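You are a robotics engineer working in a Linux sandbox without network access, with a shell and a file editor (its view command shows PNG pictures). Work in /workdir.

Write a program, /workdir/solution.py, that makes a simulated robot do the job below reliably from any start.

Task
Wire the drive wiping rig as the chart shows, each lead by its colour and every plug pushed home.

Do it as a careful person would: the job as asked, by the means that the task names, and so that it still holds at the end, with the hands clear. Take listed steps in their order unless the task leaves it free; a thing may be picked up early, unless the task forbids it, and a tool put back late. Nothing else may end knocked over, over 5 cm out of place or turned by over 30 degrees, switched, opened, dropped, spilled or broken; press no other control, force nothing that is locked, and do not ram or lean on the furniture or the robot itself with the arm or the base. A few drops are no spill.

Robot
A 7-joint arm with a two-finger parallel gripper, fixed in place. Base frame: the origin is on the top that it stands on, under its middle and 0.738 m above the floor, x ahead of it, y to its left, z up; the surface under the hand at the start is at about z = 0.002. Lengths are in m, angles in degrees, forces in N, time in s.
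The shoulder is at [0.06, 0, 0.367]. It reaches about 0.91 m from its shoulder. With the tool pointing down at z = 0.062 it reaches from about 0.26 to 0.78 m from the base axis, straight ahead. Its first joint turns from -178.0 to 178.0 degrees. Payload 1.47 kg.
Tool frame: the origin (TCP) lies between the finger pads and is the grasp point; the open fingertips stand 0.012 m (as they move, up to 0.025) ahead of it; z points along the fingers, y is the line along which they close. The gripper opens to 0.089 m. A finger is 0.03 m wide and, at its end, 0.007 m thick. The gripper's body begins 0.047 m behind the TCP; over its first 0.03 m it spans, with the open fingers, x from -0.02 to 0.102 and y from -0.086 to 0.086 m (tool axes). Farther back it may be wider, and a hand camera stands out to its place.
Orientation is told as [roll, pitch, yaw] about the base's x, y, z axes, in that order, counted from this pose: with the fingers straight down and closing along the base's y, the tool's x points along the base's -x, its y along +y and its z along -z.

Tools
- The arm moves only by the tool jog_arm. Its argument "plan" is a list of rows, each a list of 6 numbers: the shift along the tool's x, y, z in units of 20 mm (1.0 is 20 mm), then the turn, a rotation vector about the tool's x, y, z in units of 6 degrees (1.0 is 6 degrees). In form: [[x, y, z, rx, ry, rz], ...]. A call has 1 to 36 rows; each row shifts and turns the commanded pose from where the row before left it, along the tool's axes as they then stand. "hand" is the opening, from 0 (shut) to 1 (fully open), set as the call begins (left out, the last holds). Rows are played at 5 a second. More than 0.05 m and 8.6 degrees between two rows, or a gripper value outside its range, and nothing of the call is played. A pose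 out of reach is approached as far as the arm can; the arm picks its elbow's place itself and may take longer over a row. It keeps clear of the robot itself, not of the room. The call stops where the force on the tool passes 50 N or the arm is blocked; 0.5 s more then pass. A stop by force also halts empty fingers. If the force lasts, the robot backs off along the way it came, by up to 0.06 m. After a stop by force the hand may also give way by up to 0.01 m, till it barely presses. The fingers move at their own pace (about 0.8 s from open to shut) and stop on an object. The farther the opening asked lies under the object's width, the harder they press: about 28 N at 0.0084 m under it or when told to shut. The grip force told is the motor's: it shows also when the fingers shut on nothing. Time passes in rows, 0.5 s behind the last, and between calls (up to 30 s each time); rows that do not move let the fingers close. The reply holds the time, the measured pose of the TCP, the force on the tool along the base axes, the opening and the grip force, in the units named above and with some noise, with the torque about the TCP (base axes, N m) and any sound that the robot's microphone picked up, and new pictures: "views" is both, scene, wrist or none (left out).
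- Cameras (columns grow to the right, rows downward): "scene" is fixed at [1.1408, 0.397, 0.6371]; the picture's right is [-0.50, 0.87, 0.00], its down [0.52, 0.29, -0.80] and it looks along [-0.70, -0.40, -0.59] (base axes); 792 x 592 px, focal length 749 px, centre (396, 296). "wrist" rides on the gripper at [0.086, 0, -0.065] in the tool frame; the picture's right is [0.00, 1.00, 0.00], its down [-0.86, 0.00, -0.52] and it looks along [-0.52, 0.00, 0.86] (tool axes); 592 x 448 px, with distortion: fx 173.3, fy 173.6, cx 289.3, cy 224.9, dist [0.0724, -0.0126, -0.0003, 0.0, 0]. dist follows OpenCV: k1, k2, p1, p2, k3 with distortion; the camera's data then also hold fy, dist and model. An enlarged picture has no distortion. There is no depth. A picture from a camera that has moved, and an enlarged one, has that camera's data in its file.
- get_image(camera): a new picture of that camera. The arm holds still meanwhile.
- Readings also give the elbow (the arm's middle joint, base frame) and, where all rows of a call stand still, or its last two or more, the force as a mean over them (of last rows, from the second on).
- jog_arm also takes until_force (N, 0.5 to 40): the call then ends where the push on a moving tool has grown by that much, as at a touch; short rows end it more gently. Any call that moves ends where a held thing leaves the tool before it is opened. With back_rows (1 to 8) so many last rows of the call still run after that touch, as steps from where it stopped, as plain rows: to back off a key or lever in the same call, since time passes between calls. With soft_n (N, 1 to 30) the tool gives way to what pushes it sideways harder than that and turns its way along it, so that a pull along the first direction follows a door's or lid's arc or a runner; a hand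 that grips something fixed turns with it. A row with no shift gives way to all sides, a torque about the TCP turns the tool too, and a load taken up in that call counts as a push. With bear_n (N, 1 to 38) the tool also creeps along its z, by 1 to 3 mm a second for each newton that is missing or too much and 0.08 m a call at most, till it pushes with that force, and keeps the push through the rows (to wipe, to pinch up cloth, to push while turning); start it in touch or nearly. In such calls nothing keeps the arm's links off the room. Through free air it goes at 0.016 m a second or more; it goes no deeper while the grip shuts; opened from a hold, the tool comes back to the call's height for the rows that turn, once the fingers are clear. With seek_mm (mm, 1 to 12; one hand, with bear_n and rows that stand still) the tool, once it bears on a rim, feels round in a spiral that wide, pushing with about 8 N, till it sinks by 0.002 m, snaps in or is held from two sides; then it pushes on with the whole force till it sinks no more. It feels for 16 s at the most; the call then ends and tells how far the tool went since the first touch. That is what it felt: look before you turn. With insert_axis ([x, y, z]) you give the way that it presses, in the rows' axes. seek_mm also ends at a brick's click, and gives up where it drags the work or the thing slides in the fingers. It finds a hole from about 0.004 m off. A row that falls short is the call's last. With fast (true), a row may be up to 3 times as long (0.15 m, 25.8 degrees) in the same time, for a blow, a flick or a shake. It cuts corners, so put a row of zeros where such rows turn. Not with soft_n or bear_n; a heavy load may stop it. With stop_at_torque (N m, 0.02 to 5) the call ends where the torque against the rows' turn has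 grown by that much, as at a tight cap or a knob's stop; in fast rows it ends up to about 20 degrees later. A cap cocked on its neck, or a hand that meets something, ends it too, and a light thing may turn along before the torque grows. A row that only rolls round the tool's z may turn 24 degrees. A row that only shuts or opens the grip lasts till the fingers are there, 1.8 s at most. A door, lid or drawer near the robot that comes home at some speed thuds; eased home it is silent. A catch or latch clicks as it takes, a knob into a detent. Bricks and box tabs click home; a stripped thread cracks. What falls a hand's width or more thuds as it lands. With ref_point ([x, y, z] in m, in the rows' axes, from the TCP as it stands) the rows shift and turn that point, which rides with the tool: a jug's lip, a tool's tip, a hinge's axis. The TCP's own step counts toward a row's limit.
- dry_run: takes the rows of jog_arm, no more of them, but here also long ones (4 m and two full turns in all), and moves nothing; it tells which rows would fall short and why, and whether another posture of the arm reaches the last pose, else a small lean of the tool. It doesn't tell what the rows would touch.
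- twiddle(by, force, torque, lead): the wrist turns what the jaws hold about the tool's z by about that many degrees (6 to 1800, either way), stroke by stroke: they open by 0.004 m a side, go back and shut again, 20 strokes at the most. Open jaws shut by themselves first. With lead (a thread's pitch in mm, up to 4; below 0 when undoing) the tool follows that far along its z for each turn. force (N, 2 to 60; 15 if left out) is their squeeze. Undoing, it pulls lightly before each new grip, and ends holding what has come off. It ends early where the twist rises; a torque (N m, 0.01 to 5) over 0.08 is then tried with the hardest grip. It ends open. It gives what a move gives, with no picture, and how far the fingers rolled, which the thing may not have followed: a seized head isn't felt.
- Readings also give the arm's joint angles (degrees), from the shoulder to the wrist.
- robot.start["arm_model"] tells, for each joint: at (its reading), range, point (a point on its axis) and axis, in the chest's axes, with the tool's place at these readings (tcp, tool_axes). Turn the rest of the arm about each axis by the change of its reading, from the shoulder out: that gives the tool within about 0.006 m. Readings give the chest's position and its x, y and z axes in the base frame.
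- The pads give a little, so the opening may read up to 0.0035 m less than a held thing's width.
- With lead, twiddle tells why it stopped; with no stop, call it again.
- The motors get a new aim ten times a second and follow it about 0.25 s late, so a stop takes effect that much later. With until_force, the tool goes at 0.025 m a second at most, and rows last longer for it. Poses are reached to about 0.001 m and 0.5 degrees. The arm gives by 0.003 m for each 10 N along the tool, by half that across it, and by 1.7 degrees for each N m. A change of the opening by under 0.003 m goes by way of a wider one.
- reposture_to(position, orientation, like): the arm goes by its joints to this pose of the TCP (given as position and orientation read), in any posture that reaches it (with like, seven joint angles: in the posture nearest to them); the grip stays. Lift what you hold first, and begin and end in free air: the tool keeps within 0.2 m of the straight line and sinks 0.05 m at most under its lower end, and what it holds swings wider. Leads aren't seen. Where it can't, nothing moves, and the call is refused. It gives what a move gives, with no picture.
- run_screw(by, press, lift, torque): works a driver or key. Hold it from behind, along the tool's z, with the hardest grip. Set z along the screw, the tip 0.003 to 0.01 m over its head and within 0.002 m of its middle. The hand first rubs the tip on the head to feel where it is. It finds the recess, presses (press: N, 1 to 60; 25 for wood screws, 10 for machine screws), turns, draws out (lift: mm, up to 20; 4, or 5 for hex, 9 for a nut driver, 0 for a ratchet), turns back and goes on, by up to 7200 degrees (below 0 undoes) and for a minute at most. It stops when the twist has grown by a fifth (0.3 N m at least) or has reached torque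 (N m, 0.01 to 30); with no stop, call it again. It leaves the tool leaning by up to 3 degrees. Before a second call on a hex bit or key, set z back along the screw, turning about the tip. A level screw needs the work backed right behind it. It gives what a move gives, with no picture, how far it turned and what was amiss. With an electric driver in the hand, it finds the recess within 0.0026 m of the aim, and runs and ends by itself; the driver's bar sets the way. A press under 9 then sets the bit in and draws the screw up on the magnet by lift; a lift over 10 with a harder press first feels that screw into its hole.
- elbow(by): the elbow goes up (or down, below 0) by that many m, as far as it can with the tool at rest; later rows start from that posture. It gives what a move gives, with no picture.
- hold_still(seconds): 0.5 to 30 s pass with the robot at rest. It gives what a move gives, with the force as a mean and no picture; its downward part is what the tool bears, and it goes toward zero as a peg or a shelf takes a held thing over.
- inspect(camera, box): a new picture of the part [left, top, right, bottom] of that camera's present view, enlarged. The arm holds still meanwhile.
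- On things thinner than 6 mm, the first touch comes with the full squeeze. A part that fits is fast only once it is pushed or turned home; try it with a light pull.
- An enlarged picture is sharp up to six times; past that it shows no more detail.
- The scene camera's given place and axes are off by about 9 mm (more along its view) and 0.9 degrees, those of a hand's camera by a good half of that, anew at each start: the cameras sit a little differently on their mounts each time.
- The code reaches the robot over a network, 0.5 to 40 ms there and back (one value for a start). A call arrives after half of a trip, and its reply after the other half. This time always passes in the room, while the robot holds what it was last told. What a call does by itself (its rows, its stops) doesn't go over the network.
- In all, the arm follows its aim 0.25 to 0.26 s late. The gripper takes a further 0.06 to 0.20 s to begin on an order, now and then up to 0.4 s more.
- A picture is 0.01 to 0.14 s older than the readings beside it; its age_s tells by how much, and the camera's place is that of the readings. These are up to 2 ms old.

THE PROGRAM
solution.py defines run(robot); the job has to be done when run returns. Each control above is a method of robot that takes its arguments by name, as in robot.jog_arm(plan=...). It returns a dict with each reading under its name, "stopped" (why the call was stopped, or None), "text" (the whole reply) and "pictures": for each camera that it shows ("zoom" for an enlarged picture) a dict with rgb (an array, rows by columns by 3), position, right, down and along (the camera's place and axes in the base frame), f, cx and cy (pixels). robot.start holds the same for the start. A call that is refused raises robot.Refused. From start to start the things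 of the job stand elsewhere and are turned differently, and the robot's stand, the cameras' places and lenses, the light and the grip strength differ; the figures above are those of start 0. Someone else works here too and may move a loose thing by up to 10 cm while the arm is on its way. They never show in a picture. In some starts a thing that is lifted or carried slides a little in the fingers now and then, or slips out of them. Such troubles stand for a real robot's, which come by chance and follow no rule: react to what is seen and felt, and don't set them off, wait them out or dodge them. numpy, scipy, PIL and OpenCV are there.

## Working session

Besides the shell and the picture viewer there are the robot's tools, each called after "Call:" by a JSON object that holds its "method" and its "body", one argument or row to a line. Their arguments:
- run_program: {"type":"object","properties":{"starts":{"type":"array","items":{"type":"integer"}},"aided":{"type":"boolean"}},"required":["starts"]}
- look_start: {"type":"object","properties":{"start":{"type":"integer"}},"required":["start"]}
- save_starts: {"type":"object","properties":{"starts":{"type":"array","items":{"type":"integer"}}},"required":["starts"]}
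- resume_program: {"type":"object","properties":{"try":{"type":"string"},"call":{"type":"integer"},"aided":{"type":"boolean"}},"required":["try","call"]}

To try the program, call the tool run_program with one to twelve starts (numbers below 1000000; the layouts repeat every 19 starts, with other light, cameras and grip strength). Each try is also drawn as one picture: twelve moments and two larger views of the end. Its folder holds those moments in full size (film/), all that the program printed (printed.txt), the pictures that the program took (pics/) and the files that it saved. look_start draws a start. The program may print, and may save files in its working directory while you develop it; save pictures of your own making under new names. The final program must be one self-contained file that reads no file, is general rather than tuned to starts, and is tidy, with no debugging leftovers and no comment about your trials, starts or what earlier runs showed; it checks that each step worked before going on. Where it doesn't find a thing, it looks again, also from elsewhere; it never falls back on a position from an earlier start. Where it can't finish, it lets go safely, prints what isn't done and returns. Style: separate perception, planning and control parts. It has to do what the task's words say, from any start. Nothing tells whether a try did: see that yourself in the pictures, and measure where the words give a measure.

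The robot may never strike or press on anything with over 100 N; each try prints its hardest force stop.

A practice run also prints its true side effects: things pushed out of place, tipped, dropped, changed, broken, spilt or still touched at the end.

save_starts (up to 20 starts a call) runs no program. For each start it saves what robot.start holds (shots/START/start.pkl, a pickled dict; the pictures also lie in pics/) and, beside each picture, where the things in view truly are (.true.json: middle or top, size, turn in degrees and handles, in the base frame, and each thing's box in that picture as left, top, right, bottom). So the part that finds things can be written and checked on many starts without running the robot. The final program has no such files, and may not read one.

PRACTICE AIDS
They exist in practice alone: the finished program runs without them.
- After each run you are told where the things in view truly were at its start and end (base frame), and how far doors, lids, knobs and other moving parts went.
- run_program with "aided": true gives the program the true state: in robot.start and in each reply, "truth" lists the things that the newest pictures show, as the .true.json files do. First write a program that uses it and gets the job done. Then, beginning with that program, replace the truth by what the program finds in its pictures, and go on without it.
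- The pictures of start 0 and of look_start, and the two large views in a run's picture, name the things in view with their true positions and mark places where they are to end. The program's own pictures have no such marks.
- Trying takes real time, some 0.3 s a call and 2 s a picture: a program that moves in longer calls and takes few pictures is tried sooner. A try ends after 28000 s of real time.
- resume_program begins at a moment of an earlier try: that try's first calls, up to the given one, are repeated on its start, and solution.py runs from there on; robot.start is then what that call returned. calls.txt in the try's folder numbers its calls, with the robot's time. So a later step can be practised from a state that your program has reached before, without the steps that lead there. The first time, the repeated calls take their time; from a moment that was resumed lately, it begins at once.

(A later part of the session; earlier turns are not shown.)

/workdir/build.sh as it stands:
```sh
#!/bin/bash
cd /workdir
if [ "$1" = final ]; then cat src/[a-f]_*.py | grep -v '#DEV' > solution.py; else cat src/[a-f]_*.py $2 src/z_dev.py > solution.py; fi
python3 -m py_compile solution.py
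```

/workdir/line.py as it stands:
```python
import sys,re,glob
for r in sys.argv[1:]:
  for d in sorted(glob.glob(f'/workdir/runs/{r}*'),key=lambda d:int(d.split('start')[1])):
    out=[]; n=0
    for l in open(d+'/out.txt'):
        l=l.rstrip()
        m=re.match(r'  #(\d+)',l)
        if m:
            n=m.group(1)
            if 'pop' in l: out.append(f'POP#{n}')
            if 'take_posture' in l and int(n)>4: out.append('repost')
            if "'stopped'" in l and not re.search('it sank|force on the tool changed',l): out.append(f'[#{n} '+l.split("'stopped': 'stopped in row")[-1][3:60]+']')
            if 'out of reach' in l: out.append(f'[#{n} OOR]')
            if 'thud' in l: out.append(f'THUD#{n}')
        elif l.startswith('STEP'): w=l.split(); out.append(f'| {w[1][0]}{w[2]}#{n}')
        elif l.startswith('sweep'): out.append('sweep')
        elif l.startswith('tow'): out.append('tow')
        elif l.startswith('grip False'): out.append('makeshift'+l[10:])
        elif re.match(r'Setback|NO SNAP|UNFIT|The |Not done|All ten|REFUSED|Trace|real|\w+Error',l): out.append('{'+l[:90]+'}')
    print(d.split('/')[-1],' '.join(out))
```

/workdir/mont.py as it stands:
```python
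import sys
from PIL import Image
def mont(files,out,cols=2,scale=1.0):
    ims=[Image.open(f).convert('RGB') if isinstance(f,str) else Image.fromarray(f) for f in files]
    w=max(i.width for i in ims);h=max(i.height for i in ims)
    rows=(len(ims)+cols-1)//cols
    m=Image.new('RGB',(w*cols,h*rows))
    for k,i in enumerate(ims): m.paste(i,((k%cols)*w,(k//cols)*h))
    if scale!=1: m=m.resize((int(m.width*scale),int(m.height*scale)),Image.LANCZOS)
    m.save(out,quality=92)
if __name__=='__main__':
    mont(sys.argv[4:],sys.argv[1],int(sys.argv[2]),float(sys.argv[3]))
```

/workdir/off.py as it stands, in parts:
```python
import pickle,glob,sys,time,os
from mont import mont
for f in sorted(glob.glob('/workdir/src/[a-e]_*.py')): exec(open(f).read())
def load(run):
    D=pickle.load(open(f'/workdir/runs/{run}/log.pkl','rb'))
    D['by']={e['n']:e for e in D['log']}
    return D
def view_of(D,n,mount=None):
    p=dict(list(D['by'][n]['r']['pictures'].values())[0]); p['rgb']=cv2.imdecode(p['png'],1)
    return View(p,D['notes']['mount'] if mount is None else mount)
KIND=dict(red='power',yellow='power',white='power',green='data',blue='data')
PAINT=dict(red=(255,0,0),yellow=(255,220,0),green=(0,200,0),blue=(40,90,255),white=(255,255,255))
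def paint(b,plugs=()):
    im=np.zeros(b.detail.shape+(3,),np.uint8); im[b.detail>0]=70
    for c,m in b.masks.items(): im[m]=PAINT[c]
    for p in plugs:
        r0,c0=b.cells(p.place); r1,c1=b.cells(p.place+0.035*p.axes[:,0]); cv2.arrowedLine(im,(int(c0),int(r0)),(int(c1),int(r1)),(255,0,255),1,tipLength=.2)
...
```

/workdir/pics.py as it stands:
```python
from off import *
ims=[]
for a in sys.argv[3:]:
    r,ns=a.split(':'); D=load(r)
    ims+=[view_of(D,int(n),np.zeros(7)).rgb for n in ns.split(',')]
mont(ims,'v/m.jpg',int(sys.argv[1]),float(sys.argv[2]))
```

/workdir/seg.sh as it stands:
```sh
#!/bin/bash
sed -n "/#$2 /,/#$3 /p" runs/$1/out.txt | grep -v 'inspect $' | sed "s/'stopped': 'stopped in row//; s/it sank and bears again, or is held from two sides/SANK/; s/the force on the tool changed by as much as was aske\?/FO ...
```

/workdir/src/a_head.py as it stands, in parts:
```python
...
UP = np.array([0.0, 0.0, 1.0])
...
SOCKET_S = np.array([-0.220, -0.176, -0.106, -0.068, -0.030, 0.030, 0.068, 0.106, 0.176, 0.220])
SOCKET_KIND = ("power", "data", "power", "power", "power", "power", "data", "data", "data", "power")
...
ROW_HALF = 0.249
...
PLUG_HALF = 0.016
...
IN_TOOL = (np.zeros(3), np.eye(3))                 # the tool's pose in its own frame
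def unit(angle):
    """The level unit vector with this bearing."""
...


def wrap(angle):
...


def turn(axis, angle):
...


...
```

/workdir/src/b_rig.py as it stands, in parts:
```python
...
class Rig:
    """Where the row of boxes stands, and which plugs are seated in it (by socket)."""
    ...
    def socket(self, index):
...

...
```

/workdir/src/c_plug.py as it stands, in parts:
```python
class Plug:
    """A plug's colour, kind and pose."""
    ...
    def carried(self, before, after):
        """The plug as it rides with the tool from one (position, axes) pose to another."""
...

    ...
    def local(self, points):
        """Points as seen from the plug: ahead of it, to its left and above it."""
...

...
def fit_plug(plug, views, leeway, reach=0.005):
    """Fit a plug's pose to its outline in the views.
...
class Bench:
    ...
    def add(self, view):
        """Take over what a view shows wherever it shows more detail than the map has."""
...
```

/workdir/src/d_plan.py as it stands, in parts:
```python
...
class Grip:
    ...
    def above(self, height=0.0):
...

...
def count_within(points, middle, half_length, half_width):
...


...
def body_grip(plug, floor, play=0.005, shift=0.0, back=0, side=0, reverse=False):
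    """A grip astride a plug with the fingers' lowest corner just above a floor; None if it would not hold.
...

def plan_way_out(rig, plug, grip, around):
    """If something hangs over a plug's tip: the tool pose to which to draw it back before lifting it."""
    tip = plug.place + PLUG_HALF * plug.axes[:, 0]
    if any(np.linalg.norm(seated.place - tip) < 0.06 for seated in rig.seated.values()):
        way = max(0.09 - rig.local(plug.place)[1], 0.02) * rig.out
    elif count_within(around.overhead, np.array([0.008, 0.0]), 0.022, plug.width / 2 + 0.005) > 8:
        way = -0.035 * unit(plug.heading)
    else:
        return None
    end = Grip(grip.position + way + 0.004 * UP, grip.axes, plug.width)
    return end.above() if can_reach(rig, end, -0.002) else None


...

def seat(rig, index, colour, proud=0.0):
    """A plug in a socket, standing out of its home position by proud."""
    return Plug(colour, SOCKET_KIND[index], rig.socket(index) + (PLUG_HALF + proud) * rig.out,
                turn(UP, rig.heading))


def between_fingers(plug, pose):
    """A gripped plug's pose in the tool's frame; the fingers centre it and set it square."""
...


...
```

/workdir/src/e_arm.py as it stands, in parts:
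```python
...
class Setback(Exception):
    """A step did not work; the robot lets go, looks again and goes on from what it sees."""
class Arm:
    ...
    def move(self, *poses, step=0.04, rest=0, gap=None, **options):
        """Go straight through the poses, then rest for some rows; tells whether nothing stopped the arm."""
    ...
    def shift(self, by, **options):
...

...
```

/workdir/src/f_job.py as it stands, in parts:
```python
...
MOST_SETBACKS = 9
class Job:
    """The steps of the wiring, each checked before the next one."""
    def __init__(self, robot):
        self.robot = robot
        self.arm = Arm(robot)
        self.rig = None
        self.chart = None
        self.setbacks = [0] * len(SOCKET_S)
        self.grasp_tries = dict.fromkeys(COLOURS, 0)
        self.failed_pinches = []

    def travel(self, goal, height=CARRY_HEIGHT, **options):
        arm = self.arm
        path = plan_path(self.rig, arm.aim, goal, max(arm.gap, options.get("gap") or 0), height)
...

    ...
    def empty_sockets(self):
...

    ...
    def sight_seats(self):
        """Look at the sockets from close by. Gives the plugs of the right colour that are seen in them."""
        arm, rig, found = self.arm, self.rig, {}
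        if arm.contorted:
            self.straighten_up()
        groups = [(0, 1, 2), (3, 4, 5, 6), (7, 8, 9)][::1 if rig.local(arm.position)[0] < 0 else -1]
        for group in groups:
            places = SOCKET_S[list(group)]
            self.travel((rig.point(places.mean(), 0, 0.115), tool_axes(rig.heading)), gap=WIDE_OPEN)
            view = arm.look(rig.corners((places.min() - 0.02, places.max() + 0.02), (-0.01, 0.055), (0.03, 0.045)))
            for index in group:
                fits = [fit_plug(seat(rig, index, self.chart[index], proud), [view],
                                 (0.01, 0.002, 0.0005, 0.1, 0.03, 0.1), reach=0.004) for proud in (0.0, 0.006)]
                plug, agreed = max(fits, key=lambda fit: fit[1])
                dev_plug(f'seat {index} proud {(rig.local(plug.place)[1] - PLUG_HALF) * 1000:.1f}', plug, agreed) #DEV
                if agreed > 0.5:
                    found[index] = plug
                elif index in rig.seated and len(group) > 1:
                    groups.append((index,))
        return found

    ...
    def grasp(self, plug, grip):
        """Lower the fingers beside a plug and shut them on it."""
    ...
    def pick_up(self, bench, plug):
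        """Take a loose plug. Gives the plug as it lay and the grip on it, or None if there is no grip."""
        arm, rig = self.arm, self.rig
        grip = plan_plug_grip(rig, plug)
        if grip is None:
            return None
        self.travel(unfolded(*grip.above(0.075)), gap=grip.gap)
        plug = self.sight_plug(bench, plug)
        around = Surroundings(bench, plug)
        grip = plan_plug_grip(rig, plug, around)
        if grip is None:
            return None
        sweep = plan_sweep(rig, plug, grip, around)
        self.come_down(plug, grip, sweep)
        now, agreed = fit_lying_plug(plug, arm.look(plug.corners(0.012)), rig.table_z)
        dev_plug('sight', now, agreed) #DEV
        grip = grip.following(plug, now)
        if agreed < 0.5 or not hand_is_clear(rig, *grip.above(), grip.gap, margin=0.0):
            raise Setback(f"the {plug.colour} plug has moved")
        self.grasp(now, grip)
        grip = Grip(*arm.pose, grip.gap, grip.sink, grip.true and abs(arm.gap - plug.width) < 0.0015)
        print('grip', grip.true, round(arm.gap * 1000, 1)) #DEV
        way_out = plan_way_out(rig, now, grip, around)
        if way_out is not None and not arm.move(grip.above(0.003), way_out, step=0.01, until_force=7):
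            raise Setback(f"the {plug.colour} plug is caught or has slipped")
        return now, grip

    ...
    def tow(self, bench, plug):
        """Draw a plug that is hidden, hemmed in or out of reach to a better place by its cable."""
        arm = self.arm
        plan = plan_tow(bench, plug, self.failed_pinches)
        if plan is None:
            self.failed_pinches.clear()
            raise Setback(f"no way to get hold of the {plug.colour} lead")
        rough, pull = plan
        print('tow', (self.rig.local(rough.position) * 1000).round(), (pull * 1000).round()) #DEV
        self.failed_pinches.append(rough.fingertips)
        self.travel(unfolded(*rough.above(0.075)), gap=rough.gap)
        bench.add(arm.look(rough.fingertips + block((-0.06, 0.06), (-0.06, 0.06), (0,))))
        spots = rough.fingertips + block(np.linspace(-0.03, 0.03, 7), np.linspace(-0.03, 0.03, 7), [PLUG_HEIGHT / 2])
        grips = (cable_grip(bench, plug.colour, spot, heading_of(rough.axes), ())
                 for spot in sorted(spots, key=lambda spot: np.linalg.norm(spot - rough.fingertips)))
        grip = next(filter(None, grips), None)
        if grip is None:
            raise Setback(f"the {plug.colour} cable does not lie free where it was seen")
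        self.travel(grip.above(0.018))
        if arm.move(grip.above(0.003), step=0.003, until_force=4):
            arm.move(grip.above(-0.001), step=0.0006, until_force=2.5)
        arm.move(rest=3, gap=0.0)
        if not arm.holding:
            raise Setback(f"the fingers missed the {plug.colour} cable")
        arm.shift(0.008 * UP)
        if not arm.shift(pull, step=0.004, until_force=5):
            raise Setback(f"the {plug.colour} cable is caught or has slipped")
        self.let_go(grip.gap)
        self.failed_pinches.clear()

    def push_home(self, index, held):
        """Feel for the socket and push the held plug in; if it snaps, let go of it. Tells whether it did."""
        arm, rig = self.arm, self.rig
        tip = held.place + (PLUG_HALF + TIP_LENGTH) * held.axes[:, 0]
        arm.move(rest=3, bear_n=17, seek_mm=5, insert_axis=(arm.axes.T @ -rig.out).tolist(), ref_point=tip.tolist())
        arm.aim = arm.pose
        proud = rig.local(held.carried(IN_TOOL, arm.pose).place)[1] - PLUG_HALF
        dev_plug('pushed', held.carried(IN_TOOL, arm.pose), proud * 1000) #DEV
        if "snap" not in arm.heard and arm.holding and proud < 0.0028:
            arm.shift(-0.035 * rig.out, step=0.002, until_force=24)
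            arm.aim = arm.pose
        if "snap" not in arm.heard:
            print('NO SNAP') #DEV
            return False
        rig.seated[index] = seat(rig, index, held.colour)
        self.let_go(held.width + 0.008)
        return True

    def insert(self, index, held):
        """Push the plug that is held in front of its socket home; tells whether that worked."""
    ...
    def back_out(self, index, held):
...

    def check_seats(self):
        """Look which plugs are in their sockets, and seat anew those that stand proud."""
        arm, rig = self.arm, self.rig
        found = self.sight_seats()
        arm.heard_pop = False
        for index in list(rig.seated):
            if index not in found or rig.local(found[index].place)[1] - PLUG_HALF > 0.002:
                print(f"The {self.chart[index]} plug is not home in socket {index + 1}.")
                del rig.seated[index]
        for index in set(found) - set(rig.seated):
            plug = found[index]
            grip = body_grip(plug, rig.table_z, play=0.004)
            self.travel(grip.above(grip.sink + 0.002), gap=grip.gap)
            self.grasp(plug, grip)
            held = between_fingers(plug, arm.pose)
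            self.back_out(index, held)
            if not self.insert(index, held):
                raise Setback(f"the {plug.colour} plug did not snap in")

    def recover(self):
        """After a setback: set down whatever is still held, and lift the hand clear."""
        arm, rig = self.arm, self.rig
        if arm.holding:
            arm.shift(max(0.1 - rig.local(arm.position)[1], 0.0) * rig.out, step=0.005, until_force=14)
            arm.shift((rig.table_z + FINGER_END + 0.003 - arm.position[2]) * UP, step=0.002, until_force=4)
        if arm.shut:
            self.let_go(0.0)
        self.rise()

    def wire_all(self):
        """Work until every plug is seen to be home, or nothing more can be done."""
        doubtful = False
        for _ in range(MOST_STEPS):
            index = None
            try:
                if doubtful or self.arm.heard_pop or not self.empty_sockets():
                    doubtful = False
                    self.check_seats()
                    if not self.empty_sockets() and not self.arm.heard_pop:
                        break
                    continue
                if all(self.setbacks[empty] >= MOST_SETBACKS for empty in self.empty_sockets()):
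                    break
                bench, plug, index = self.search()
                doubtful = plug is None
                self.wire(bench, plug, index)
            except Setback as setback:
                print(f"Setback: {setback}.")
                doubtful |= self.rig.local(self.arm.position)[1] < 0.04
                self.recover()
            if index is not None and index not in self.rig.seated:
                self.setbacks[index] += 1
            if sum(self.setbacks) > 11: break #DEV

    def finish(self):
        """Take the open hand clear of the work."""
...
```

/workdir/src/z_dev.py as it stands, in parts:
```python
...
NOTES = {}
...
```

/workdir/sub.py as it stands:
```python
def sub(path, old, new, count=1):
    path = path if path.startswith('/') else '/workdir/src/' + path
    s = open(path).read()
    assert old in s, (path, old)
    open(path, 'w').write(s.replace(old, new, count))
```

View /workdir/v/m.jpg

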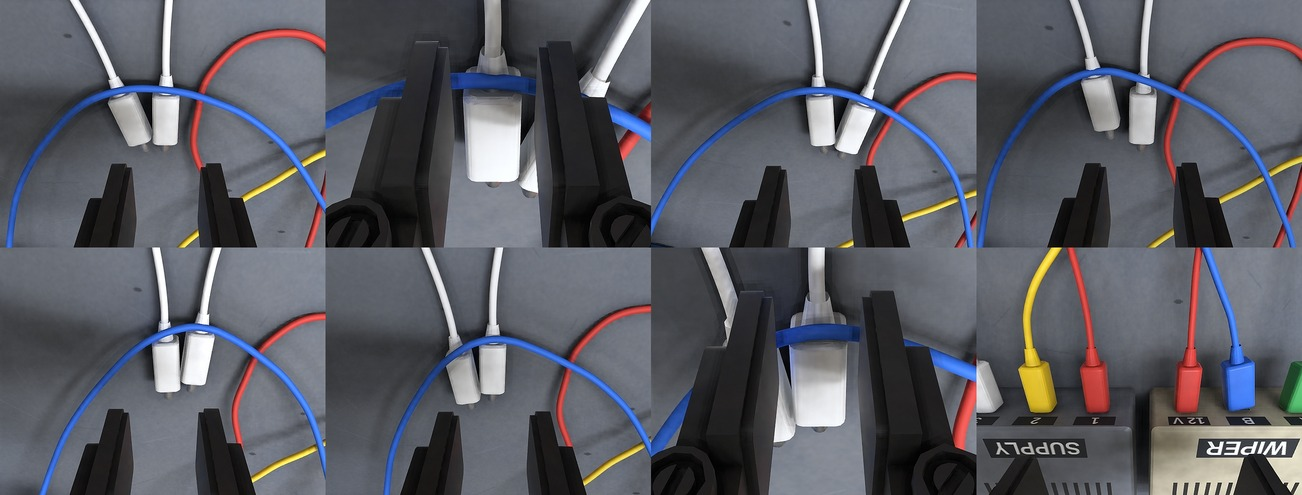

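View /workdir/v/m2.jpg

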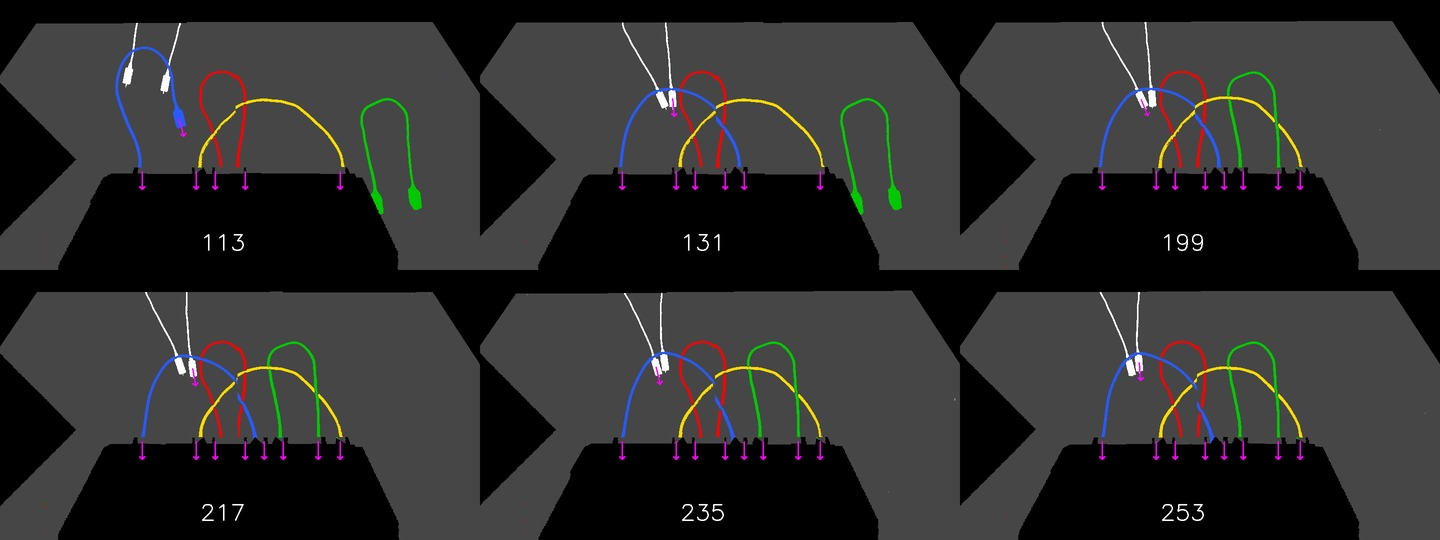

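```bash
cd /workdir && cat > mkresume.py <<'EOF'
import sys,pickle,re,subprocess
run,call=sys.argv[1],int(sys.argv[2]); body=sys.argv[3] if len(sys.argv)>3 else 'job.wire_all()'
N=pickle.load(open(f'runs/{run}/log.pkl','rb'))['notes']
seated=[];n=0;idx=None
for l in open(f'runs/{run}/out.txt'):
    m=re.match(r'  #(\d+)',l)
    if m: n=int(m.group(1))
    if n>call: break
    if l.startswith('STEP'): idx=int(l.split()[2])
    if m and 'snap' in l: seated.append(idx)
open('src/r_resume.py','w').write(f'''
def run(robot):
    robot.start = robot.jog_arm(plan=[[0]*6], views='wrist')
    job = Job(robot); arm = job.arm
    rig = job.rig = Rig(*{N['rig'].tolist()})
    arm.mount = np.array({N['mount'].tolist()}); arm.camera_place = np.array({N['camera_place'].tolist()})
    arm.shut = robot.start['gripper_force'] > 5
    NOTES.update(rig=job.rig.params, mount=job.arm.mount, camera_place=job.arm.camera_place)
    job.chart = ['white','blue','white','yellow','red','red','blue','green','green','yellow']
    for i in {sorted(set(seated))}: rig.seated[i] = seat(rig, i, job.chart[i])
    {body}
    print('All ten' if not job.empty_sockets() else 'Not done', job.empty_sockets())
    job.finish()
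''')
print(sorted(set(seated))); subprocess.run(['./build.sh','dev','src/r_resume.py'])
EOF
python3 mkresume.py 012_start3003 343 "
    found = job.sight_seats()
    for index in (6, 1):
        home = seat(rig, index, job.chart[index])
        grip = body_grip(home, rig.table_z, play=0.008)
        job.travel(grip.following(home, found[index]).above(grip.sink + 0.002), gap=grip.gap)
        job.grasp(home, grip.following(home, found[index]))
        if index == 6:
            arm.move(grip.above(), step=0.001, rest=2)
            arm.shift(-0.02 * rig.out, step=0.002, until_force=18)
            arm.aim = arm.pose
            job.let_go(home.width + 0.008)
        else:
            held = between_fingers(found[index], arm.pose)
            job.back_out(index, held)
            print(job.insert(index, held))
    job.sight_seats()"
```

```text
[0, 1, 2, 3, 4, 5, 6, 7, 8, 9]
```

Call:
{"method": "resume_program", "body": {
  "try": "012_start3003",
  "call": 343,
  "aided": true
}}

```text
start 3003: the program ran to its end; ended at 607 s after 36 calls; force stops 0; side effects: none; picture: runs/013_start3003/film.png
truly, at the start (base frame, m): green data lead middle [0.573, -0.549, 0.005]; green lead plug middle [0.525, -0.673, 0.009], turned 142.0 degrees; green lead plug middle [0.464, -0.626, 0.01], turned 142.0 degrees; yellow power lead middle [0.51, -0.323, 0.005]; yellow lead plug middle [0.456, -0.445, 0.01], turned 140.0 degrees; yellow lead plug middle [0.398, -0.396, 0.01], turned 140.0 degrees; red power lead middle [0.461, -0.228, 0.005]; red lead plug middle [0.378, -0.332, 0.01], turned 125.0 degrees; red lead plug middle [0.334, -0.269, 0.01], turned 125.0 degrees; blue data lead middle [0.332, -0.099, 0.007]; blue lead plug middle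 [0.305, -0.227, 0.01], turned 150.0 degrees; blue lead plug middle [0.239, -0.189, 0.01], turned 150.0 degrees; white power lead middle [0.418, -0.054, -0.002]; white lead plug middle [0.333, -0.156, 0.01], turned 124.0 degrees; white lead plug middle [0.291, -0.093, 0.01], turned 124.0 degrees
truly, at the end (base frame, m): green data lead middle [0.48, -0.376, 0.019]; green lead plug middle [0.426, -0.498, 0.038], turned 136.0 degrees; green lead plug middle [0.376, -0.449, 0.038], turned 135.0 degrees; yellow power lead middle [0.429, -0.352, 0.022]; yellow lead plug middle [0.456, -0.528, 0.038], turned 139.0 degrees; yellow lead plug middle [0.253, -0.326, 0.038], turned 134.0 degrees; red power lead middle [0.382, -0.278, 0.016]; red lead plug middle [0.323, -0.394, 0.037], turned 136.0 degrees; red lead plug middle [0.28, -0.352, 0.038], turned 136.0 degrees; blue data lead middle [0.339, -0.251, 0.02]; blue lead plug middle [0.35, -0.421, 0.037], turned 137.0 degrees; blue lead plug middle [0.176, -0.249, 0.038], turned 135.0 degrees; white power lead middle [0.27, -0.165, 0.019]; white lead plug middle [0.226, -0.299, 0.038], turned 136.0 degrees; white lead plug middle [0.145, -0.218, 0.038], turned 135.0 degrees; wiring chart middle [0.063, -0.521, 0.135], turned 137.0 degrees
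truly, parts that move: parts box lid flap turns from 90 (shut) to 0 (open) degrees: 0 at the start, 0 to 0 on the way, 0 at the end
```

```bash
cd /workdir && ./seg.sh 013_start3003 8 34 | grep -v "^seat [02347 8]" | cut -c1-200
```

```text
 #8 travel t567 p[ 352. -409. 70.9] o[-0.1, 0.0, -121.5] F[-0.3 -0.5 -0.5] g33.6 
 #9 settle/grasp t568 p[ 353.2 -409.2 72.3] o[0.0, 0.0, -121.5] F[0. 0.1 1.3] g33.6 
 #10 settle/grasp t569 p[ 352.1 -410.3 72.5] o[0.0, 0.0, -121.5] F[0.2 0.7 0.1] g33.6 
 #11 grasp t570 p[ 353.8 -410.1 65.2] o[0.0, 0.0, -121.5] F[ 0.1 -0.2 2.1] g33.6 { 5: FORCE'}
 #12 grasp t571 p[ 352.5 -409.5 66.3] o[-0.1, 0.1, -121.6] F[0.4 0.3 1.4] g33.6 
 #13 grasp t573 p[ 352.5 -409.6 66.4] o[-0.1, 0.0, -121.1] F[0.2 0.2 0.5] g17.9 
 #14 <module> t576 p[ 357.8 -413.6 62.1] o[0.1, -0.2, -134.8] F[-1.2 10.7 17. ] g17.9 
 #15 t579 p[ 356.1 -415.3 61.1] o[-0.3, 1.4, -134.2] F[0.6 0.7 0.7] g17.9 { 10: FORCE'}
 #16 let_go t580 p[ 356. -415.3 61.1] o[-0.3, 1.4, -134.2] F[ 0.2 0.2 -0.1] g25.9 
 #17 rise/let_go t581 p[ 356.2 -414.9 87.5] o[-0.2, 1.4, -134.1] F[0. 0.6 0.1] g25.9 
 #18 travel t584 p[ 186. -244. 72.5] o[0.0, -0.1, -140.3] F[ 0.5 -0.9 0.6] g33.9 
 #19 settle/grasp t585 p[ 186.2 -244.1 72.5] o[0.0, -0.1, -140.2] F[0. 0.1 0.7] g33.9 
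 #20 grasp t587 p[ 185.6 -245. 56.2] o[0.0, -0.1, -140.2] F[0.2 0. 1.6] g33.9 
 #21 grasp t588 p[ 184.9 -244.2 56. ] o[-0.1, -0.1, -140.4] F[-0.8 1.4 0.3] g18.0 
 #22 back_out t590 p[ 198.9 -230.5 56. ] o[0.0, -0.1, -140.2] F[ 0. -0.1 0.3] g18.0 {'heard': 'pop'}
 #23 settle/back_out t591 p[ 198.2 -228.2 55.7] o[0.0, -0.1, -134.8] F[-0.1 -0.4 0.8] g18.0 
expected blue [ 195.6 -230.8 37.8] h-135 pitch-0.0 a0.00 | err [-0.3 0.3 -0.2] h225.0 tilt91
held blue [ 195.6 -231.6 37.4] h-135 pitch1.5 a0.90 | err [ 0.3 0.9 -0.4] h225.0 tilt91
 #25 settle/insert t592 p[ 191.5 -234.6 55.7] o[0.0, -0.1, -134.8] F[0.5 0.2 0.7] g18.0 
 #26 push_home/insert t596 p[ 182.3 -243.2 56.3] o[-0.4, 1.2, -134.5] F[5.2 4.5 1. ] g18.0 { 3: SANK; ', 'went': [-0.005, -0.0047, 0.0006], 'heard': 'snap'}
pushed blue [ 179.9 -245.5 38.3] h-135 pitch-1.3 a0.25
 #27 let_go/push_home t597 p[ 182.3 -243.3 56.2] o[-0.4, 1.2, -134.5] F[0. 0.2 0.1] g26.1 
 #28 rise/let_go t598 p[ 182.3 -242.9 88.4] o[-0.4, 1.1, -134.5] F[ 0. 0.6 -0.9] g26.1 
True
 #29 travel/sight_seats t599 p[ 174.7 -263.9 115.2] o[0.1, 0.1, -134.8] F[-0.4 0.1 -0.2] g88.9 
seat 1 proud -0.1 blue [ 179.9 -245.9 38.1] h-135 pitch-0.0 a1.00 | err [-0.4 0.6 0.1] h225.0 tilt90
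 #31 travel/sight_seats t601 p[ 293.8 -381.8 114.3] o[0.0, 0.1, -134.8] F[-0.5 -0.3 -0.3] g88.9 
seat 5 proud 1.3 red [ 326.3 -389.9 38. ] h-133 pitch0.2 a0.95 | err [-0.2 -0.4 1. ] h226.0 tilt94
seat 6 proud 1.4 blue [ 353. -416.4 38. ] h-132 pitch1.0 a0.97 | err [-0.9 -0.8 1.1] h227.0 tilt95
 #33 travel/sight_seats t603 p[ 412. -500.4 114.5] o[0.0, 0.1, -134.8] F[ 0.2 1. -0.3] g88.9 
```

```bash
cd /workdir && cat > t11.py <<'EOF'
from off import *
# when do seated plugs get cocked?
for d in sorted(glob.glob('runs/'+sys.argv[1]+'*')):
    D=load(d.split('/')[-1])
    if 'rig' not in D['notes']: continue
    rig=Rig(*D['notes']['rig']); last={}
    for e in D['log']:
        if not e['r'].get('pictures'): continue
        for t in e['r'].get('truth') or []:
            if t['name'].endswith('plug'):
                s,dd,z=rig.local(np.array(t['centre']))
                if dd<0.016 and dd>0.005 and z>0.03:
                    i=int(np.abs(SOCKET_S-s).argmin()); sk=np.degrees(wrap(np.radians(t['yaw']+90)-rig.heading)); v=np.array([sk,t['tilt']-90])
                    if np.abs(v-last.get(i,np.zeros(2)))[0]>2.5 or (SOCKET_KIND[i]=='data' and abs(v-last.get(i,np.zeros(2)))[1]>2.5): print(d[5:],e['n'],e['who'],i,v.round(),round(dd*1000,1))
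                    last[i]=v
    for e in D['log']:
        if e['who'] in('travel/carry','tow/wire') and np.linalg.norm(e['r']['contact_force'])>3: print('   F',d[5:],e['n'],e['who'],e['r']['contact_force'],e['kw'].get('until_force'))
EOF
python3 t11.py '01[012]'; python3 -c "
from mont import mont; import cv2
mont([cv2.imread(f'runs/012_start7007/map_{n:03d}.png')[:,:,::-1] for n in (139,160,181,200)],'v/m2.jpg',4,0.38)"; ./seg.sh 012_start7007 170 178 | cut -c1-170
```

```text
010_start1 230 survey/search 6 [0. 3.] 11.5
010_start1 248 sight_seats/check_seats 1 [0. 6.] 12.2
 #170 pick_up/wire t287 p[538.7 449.6 35.7] o[-0.7, -0.1, 5.7] F[ 2.9 -1.4 0.8] g18.1 
 #171 travel/carry t294 p[541.1 354.1 88.4] o[-0.3, 0.1, -45.2] F[0.1 0.2 0. ] g18.1 
 #172 travel/carry t298 p[568.8 326. 61.4] o[0.1, -0.2, -45.2] F[ 0.7 -0.7 0.2] g18.1 
expected green [571.7 323.2 38.6] h-45 pitch0.3 a0.00 | err [ 1.3 -0.1 -3.4] h-45.0 tilt101
held green [572.9 322.8 40.8] h-45 pitch1.1 a0.63 | err [ 2.5 0.5 -1.1] h-45.0 tilt101
 #174 settle/insert t299 p[575.2 320.2 60.7] o[-0.2, 0.1, -44.9] F[ 1. -0.7 -0.5] g18.1 
 #175 push_home/insert t307 p[585. 310.2 55. ] o[-0.4, 1.0, -44.5] F[-5.4 5.6 0.2] g18.1 { 3: SANK; ', 'went': [0.0056, -0.0054, -0.0056], 'heard': 'snap'}
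pushed green [587.4 307.6 32.1] h-44 pitch-0.9 a-1.24
 #176 let_go/push_home t308 p[584.9 310.2 54.9] o[-0.4, 1.0, -44.5] F[-0.1 0.4 -0.1] g26.1 
 #177 rise/let_go t309 p[584. 309.9 88.3] o[-0.5, 1.0, -44.5] F[-0.3 -0.8 -0.7] g26.1 
 #178 travel/survey t311 p[541.3 430.1 236.2] o[-0.1, 0.0, -44.7] F[0.7 1. 0. ] g29.9 Traceback (most recent call last):
  File "/workdir/t11.py", line 17, in <module>
    if e['who'] in('travel/carry','tow/wire') and np.linalg.norm(e['r']['contact_force'])>3: print('   F',d[5:],e['n'],e['who'],e['r']['contact_force'],e['kw'].get('until_force'))
                                                                 ~~~~~~^^^^^^^^^^^^^^^^^
KeyError: 'contact_force'
```

View /workdir/v/m2.jpg

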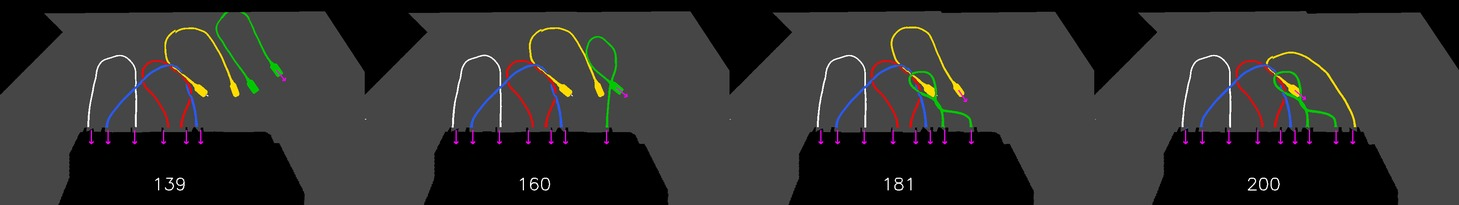

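```bash
cd /workdir && sed -i "s/np.linalg.norm(e\['r'\]\['contact_force'\])>3/np.linalg.norm(e['r'].get('contact_force',0))>3/" t11.py && python3 t11.py '01[012]'; python3 pics.py 4 0.55 012_start7007:162,166,179,223
```

```text
010_start1 230 survey/search 6 [0. 3.] 11.5
010_start1 248 sight_seats/check_seats 1 [0. 6.] 12.2
010_start2 95 survey/search 6 [-0.  3.] 11.3
010_start4 118 sight_held/insert 6 [3. 2.] 11.7
010_start4 214 survey/search 8 [-0. -3.] 11.6
010_start5 215 sight_held/insert 9 [3. 0.] 11.6
010_start5 221 sight_seats/check_seats 7 [1. 4.] 11.6
010_start6 248 sight_seats/check_seats 1 [ 0. -3.] 11.6
011_start27 159 survey/search 6 [ 2. -3.] 11.9
011_start29 216 survey/search 8 [ 1. -4.] 11.8
011_start33 192 survey/search 6 [1. 3.] 11.8
011_start34 165 sight_held/insert 8 [-0.  2.] 11.7
011_start36 189 survey/search 7 [-0.  3.] 11.4
012_start1001 220 pick_up/wire 2 [-10.   2.] 11.6
012_start1001 227 sight_held/insert 2 [-3.  2.] 11.6
012_start1001 234 survey/search 6 [ 1. -3.] 11.0
012_start1001 242 pick_up/wire 5 [-4.  0.] 11.0
012_start3003 129 survey/search 6 [-0.  3.] 11.4
012_start3003 173 sight_held/insert 9 [5. 0.] 11.1
012_start3003 215 survey/search 6 [8. 0.] 12.1
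012_start3003 215 survey/search 1 [-6.  0.] 11.7
012_start3003 233 survey/search 6 [13.  0.] 12.8
   F 012_start3003 245 tow/wire [-1.5, -3.1, -0.5] 5
012_start5005 195 survey/search 6 [1. 3.] 11.6
012_start7007 173 sight_held/insert 8 [2. 4.] 11.8
012_start7007 179 survey/search 7 [1. 6.] 12.5
012_start7007 213 sight_held/insert 8 [5. 0.] 11.8
012_start7007 213 sight_held/insert 7 [7. 0.] 11.8
012_start8008 131 survey/search 1 [ 1. -3.] 11.8
012_start8008 154 survey/search 6 [ 1. -3.] 11.7
012_start8008 256 sight_seats/check_seats 8 [-0. -3.] 11.6
```

View /workdir/v/m.jpg

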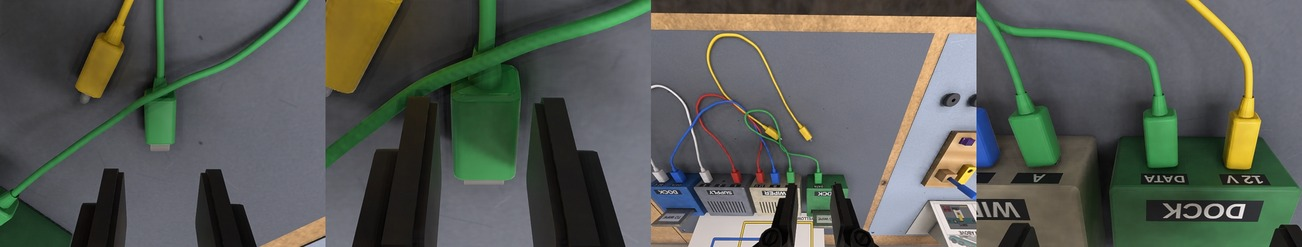

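```bash
cd /workdir && cat > ed.py <<'EOF'
from sub import sub
sub('d_plan.py', '''def seat(rig, index, colour, proud=0.0):
    """A plug in a socket, standing out of its home position by proud."""
    return Plug(colour, SOCKET_KIND[index], rig.socket(index) + (PLUG_HALF + proud) * rig.out,
                turn(UP, rig.heading))
''', '''def seat(rig, index, colour, proud=0.0, skew=0.0):
    """A plug in a socket, standing out of its home position by proud and turned aside by skew."""
    return Plug(colour, SOCKET_KIND[index], rig.socket(index) - (PLUG_HALF + proud) * unit(rig.heading + skew),
                turn(UP, rig.heading + skew))


def proudness(rig, plug):
    """How far a plug at a socket stands out of its home position."""
    return rig.local(plug.place)[1] - PLUG_HALF


def sits_square(rig, plug):
    return proudness(rig, plug) < 0.0014 and abs(wrap(plug.heading - rig.heading)) < np.radians(6)
''')
sub('f_job.py', '''                fits = [fit_plug(seat(rig, index, self.chart[index], proud), [view],
                                 (0.01, 0.002, 0.0005, 0.1, 0.03, 0.1), reach=0.004) for proud in (0.0, 0.006)]
''', '''                fits = [fit_plug(seat(rig, index, self.chart[index], proud, skew), [view],
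                                 (0.01, 0.002, 0.0005, 0.1, 0.03, 0.1), reach=0.004)
                        for proud, skew in ((0, 0), (0.006, 0), (0.002, -0.22), (0.002, 0.22))]
''')
sub('f_job.py', '''        proud = rig.local(held.carried(IN_TOOL, arm.pose).place)[1] - PLUG_HALF
''', '''        proud = proudness(rig, held.carried(IN_TOOL, arm.pose))
''')
sub('f_job.py', '''        if not arm.shift(pull, step=0.004, until_force=5):
            raise''', '''        if not arm.shift(pull, step=0.004, until_force=4):
            if arm.holding:
                # Pushing the cable the other way unhooks a plug that has caught behind another lead.
                arm.move((grip.position + 0.008 * UP + 0.035 * unit(plug.heading), grip.axes),
                         step=0.004, until_force=4)
            raise''')
s=open('src/f_job.py').read()
a=s.index('    def check_seats(self):'); b=s.index('    def recover(self):')
s=s[:a]+'''    def reseat(self, index, plug):
        """Draw a plug that sits badly out of its socket, and push it in anew."""
        arm, rig = self.arm, self.rig
        print(f"The {plug.colour} plug in socket {index + 1} is seated anew.")
        self.reseated.add(index)
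        self.setbacks[index] += 1
        grip = body_grip(plug, rig.table_z, play=0.003)
        self.travel(grip.above(grip.sink + 0.002), gap=grip.gap)
        self.grasp(plug, grip)
        held = between_fingers(plug, arm.pose)
        rig.seated.pop(index, None)
        self.back_out(index, held)
        if not self.insert(index, held):
            raise Setback(f"the {plug.colour} plug did not snap in")

    def check_seats(self):
        """Look which plugs are home in their sockets, and seat anew those that stand proud or askew."""
        rig, found = self.rig, self.sight_seats()
        self.arm.heard_pop = False
        for index in list(rig.seated):
            if index not in found or proudness(rig, found[index]) > 0.002:
                del rig.seated[index]
        for index, plug in found.items():
            sound = index in rig.seated and (sits_square(rig, plug) or index in self.reseated)
            if not sound and self.setbacks[index] < MOST_SETBACKS:
                self.reseat(index, plug)

'''+s[b:]
s=s.replace('''        self.failed_pinches = []

''','''        self.failed_pinches = []
        self.reseated = set()

''',1)
open('src/f_job.py','w').write(s)
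EOF
python3 ed.py && python3 mkresume.py 012_start3003 195
```

```text
[1, 3, 4, 5, 6, 7, 8, 9]
```

Call:
{"method": "resume_program", "body": {
  "try": "012_start3003",
  "call": 195,
  "aided": true
}}

```text
start 3003: the program ran to its end; ended at 508 s after 115 calls; force stops 0; side effects: none; picture: runs/014_start3003/film.png
truly, at the start (base frame, m): green data lead middle [0.573, -0.549, 0.005]; green lead plug middle [0.525, -0.673, 0.009], turned 142.0 degrees; green lead plug middle [0.464, -0.626, 0.01], turned 142.0 degrees; yellow power lead middle [0.51, -0.323, 0.005]; yellow lead plug middle [0.456, -0.445, 0.01], turned 140.0 degrees; yellow lead plug middle [0.398, -0.396, 0.01], turned 140.0 degrees; red power lead middle [0.461, -0.228, 0.005]; red lead plug middle [0.378, -0.332, 0.01], turned 125.0 degrees; red lead plug middle [0.334, -0.269, 0.01], turned 125.0 degrees; blue data lead middle [0.332, -0.099, 0.007]; blue lead plug middle [0.305, -0.227, 0.01], turned 150.0 degrees; blue lead plug middle [0.239, -0.189, 0.01], turned 150.0 degrees; white power lead middle [0.418, -0.054, -0.002]; white lead plug middle [0.333, -0.156, 0.01], turned 124.0 degrees; white lead plug middle [0.291, -0.093, 0.01], turned 124.0 degrees
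truly, at the end (base frame, m): green data lead middle [0.48, -0.376, 0.019]; green lead plug middle [0.426, -0.498, 0.038], turned 136.0 degrees; green lead plug middle [0.376, -0.449, 0.038], turned 135.0 degrees; yellow power lead middle [0.429, -0.352, 0.022]; yellow lead plug middle [0.456, -0.528, 0.038], turned 139.0 degrees; yellow lead plug middle [0.253, -0.326, 0.038], turned 134.0 degrees; red power lead middle [0.383, -0.279, 0.017]; red lead plug middle [0.322, -0.395, 0.038], turned 136.0 degrees; red lead plug middle [0.28, -0.352, 0.038], turned 136.0 degrees; blue data lead middle [0.339, -0.251, 0.022]; blue lead plug middle [0.349, -0.421, 0.038], turned 135.0 degrees; blue lead plug middle [0.176, -0.249, 0.038], turned 135.0 degrees; white power lead middle [0.269, -0.165, 0.019]; white lead plug middle [0.226, -0.299, 0.038], turned 136.0 degrees; white lead plug middle [0.145, -0.218, 0.038], turned 135.0 degrees; wiring chart middle [0.063, -0.521, 0.135], turned 137.0 degrees
truly, parts that move: parts box lid flap turns from 90 (shut) to 0 (open) degrees: 0 at the start, 0 to 0 on the way, 0 at the end
```

```bash
cd /workdir && python3 line.py 014; python3 t11.py 014; python3 -c "
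from mont import mont; import cv2,glob
mont([cv2.imread(f)[:,:,::-1] for f in sorted(glob.glob('runs/014_*/map*'))],'v/m2.jpg',4,0.38)"
```

```text
014_start3003 | w2#5 tow {Setback: the white cable is caught or has slipped.} | w0#24 | w2#44 sweep {Setback: the white plug is caught or has slipped.} | w2#62 sweep {The blue plug in socket 2 is seated anew.} POP#90 {The blue plug in socket 7 is seated anew.} POP#101 {All ten []} {real time 339}
014_start3003 1 <module>/_run_code 9 [4. 0.] 11.1
014_start3003 22 survey/search 6 [5. 0.] 12.1
014_start3003 22 survey/search 1 [-5.  0.] 11.7
014_start3003 60 survey/search 6 [11.  0.] 12.1
014_start3003 60 survey/search 1 [-13.   1.] 13.1
014_start3003 103 sight_held/insert 1 [-0.  0.] 11.0
014_start3003 109 sight_seats/check_seats 6 [-0. -1.] 11.4
```

View /workdir/v/m2.jpg

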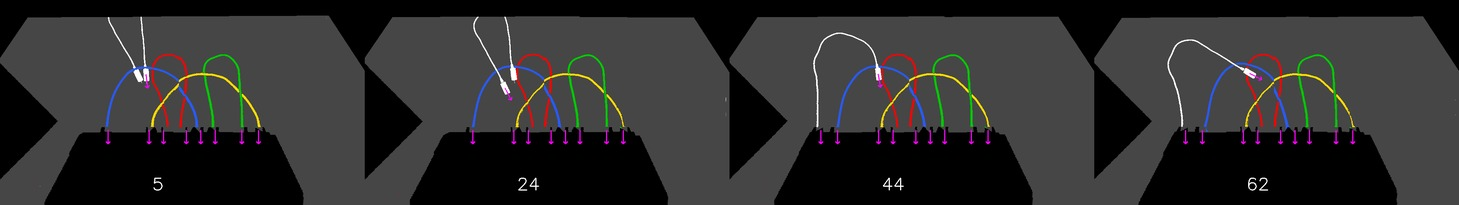

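```bash
cd /workdir && cat > ed.py <<'EOF'
from sub import sub
sub('d_plan.py', '''def plan_way_out(rig, plug, grip, around):
    """If something hangs over a plug's tip: the tool pose to which to draw it back before lifting it."""
    tip = plug.place + PLUG_HALF * plug.axes[:, 0]
    if any(np.linalg.norm(seated.place - tip) < 0.06 for seated in rig.seated.values()):
        way = max(0.09 - rig.local(plug.place)[1], 0.02) * rig.out
    elif count_within(around.overhead, np.array([0.008, 0.0]), 0.022, plug.width / 2 + 0.005) > 8:
        way = -0.035 * unit(plug.heading)
''', '''def plan_way_out(rig, plug, grip, around, sweep):
    """If something is over or close before a plug's tip: the tool pose to draw it back to before lifting it."""
    tip = plug.place + PLUG_HALF * plug.axes[:, 0]
    s, d, _ = rig.local(tip)
    # Cables behind the place where the fingers came down stay behind them.
    entry = plug.local(grip.fingertips if sweep is None else grip.fingertips + sweep)[0]
    x, y, _ = around.overhead.T
    if any(np.linalg.norm(seated.place - tip) < 0.06 for seated in rig.seated.values()):
        way = max(0.09 - rig.local(plug.place)[1], 0.02) * rig.out
    elif ((x > entry) & (x < 0.03) & (np.abs(y) < plug.width / 2 + 0.005)).sum() > 8:
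        way = -0.035 * unit(plug.heading)
    elif abs(s) < ROW_HALF + 0.02 and d < 0.02:
        way = (0.035 - d) * rig.out
''')
sub('f_job.py','plan_way_out(rig, now, grip, around)','plan_way_out(rig, now, grip, around, sweep)')
sub('f_job.py','if sum(self.setbacks) > 11: break #DEV','if sum(self.setbacks) > 24: break #DEV')
EOF
python3 ed.py && cat > src/r_drop.py <<'EOF'

_carry = Job.carry
def _dropping_carry(self, goal, colour):
    if not hasattr(self, 'rng'):
        self.rng = np.random.default_rng(int(abs(self.arm.mount[0]) * 1e9)); self.drops = 0
    if self.drops < 4 and self.rng.random() < 0.2:
        self.drops += 1
        share = self.rng.uniform(0.2, 1.0)
        a = self.arm.aim
        mid = (a[0] + share * (goal[0] - a[0]), a[1] @ turn(Rotation.from_matrix(a[1].T @ goal[1]).as_rotvec(), share))
        if goal[0][2] > 0.08: mid[0][2] = goal[0][2]
        _carry(self, mid, colour)
        print('The DROP', (self.rig.local(self.arm.position) * 1000).round())
        self.arm.move(rest=2, gap=0.026)
        self.arm.move(rest=2, gap=0.0)
        raise Setback('dropped')
    _carry(self, goal, colour)
Job.carry = _dropping_carry
EOF
./build.sh dev src/r_drop.py
```

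```text
(no output)
```

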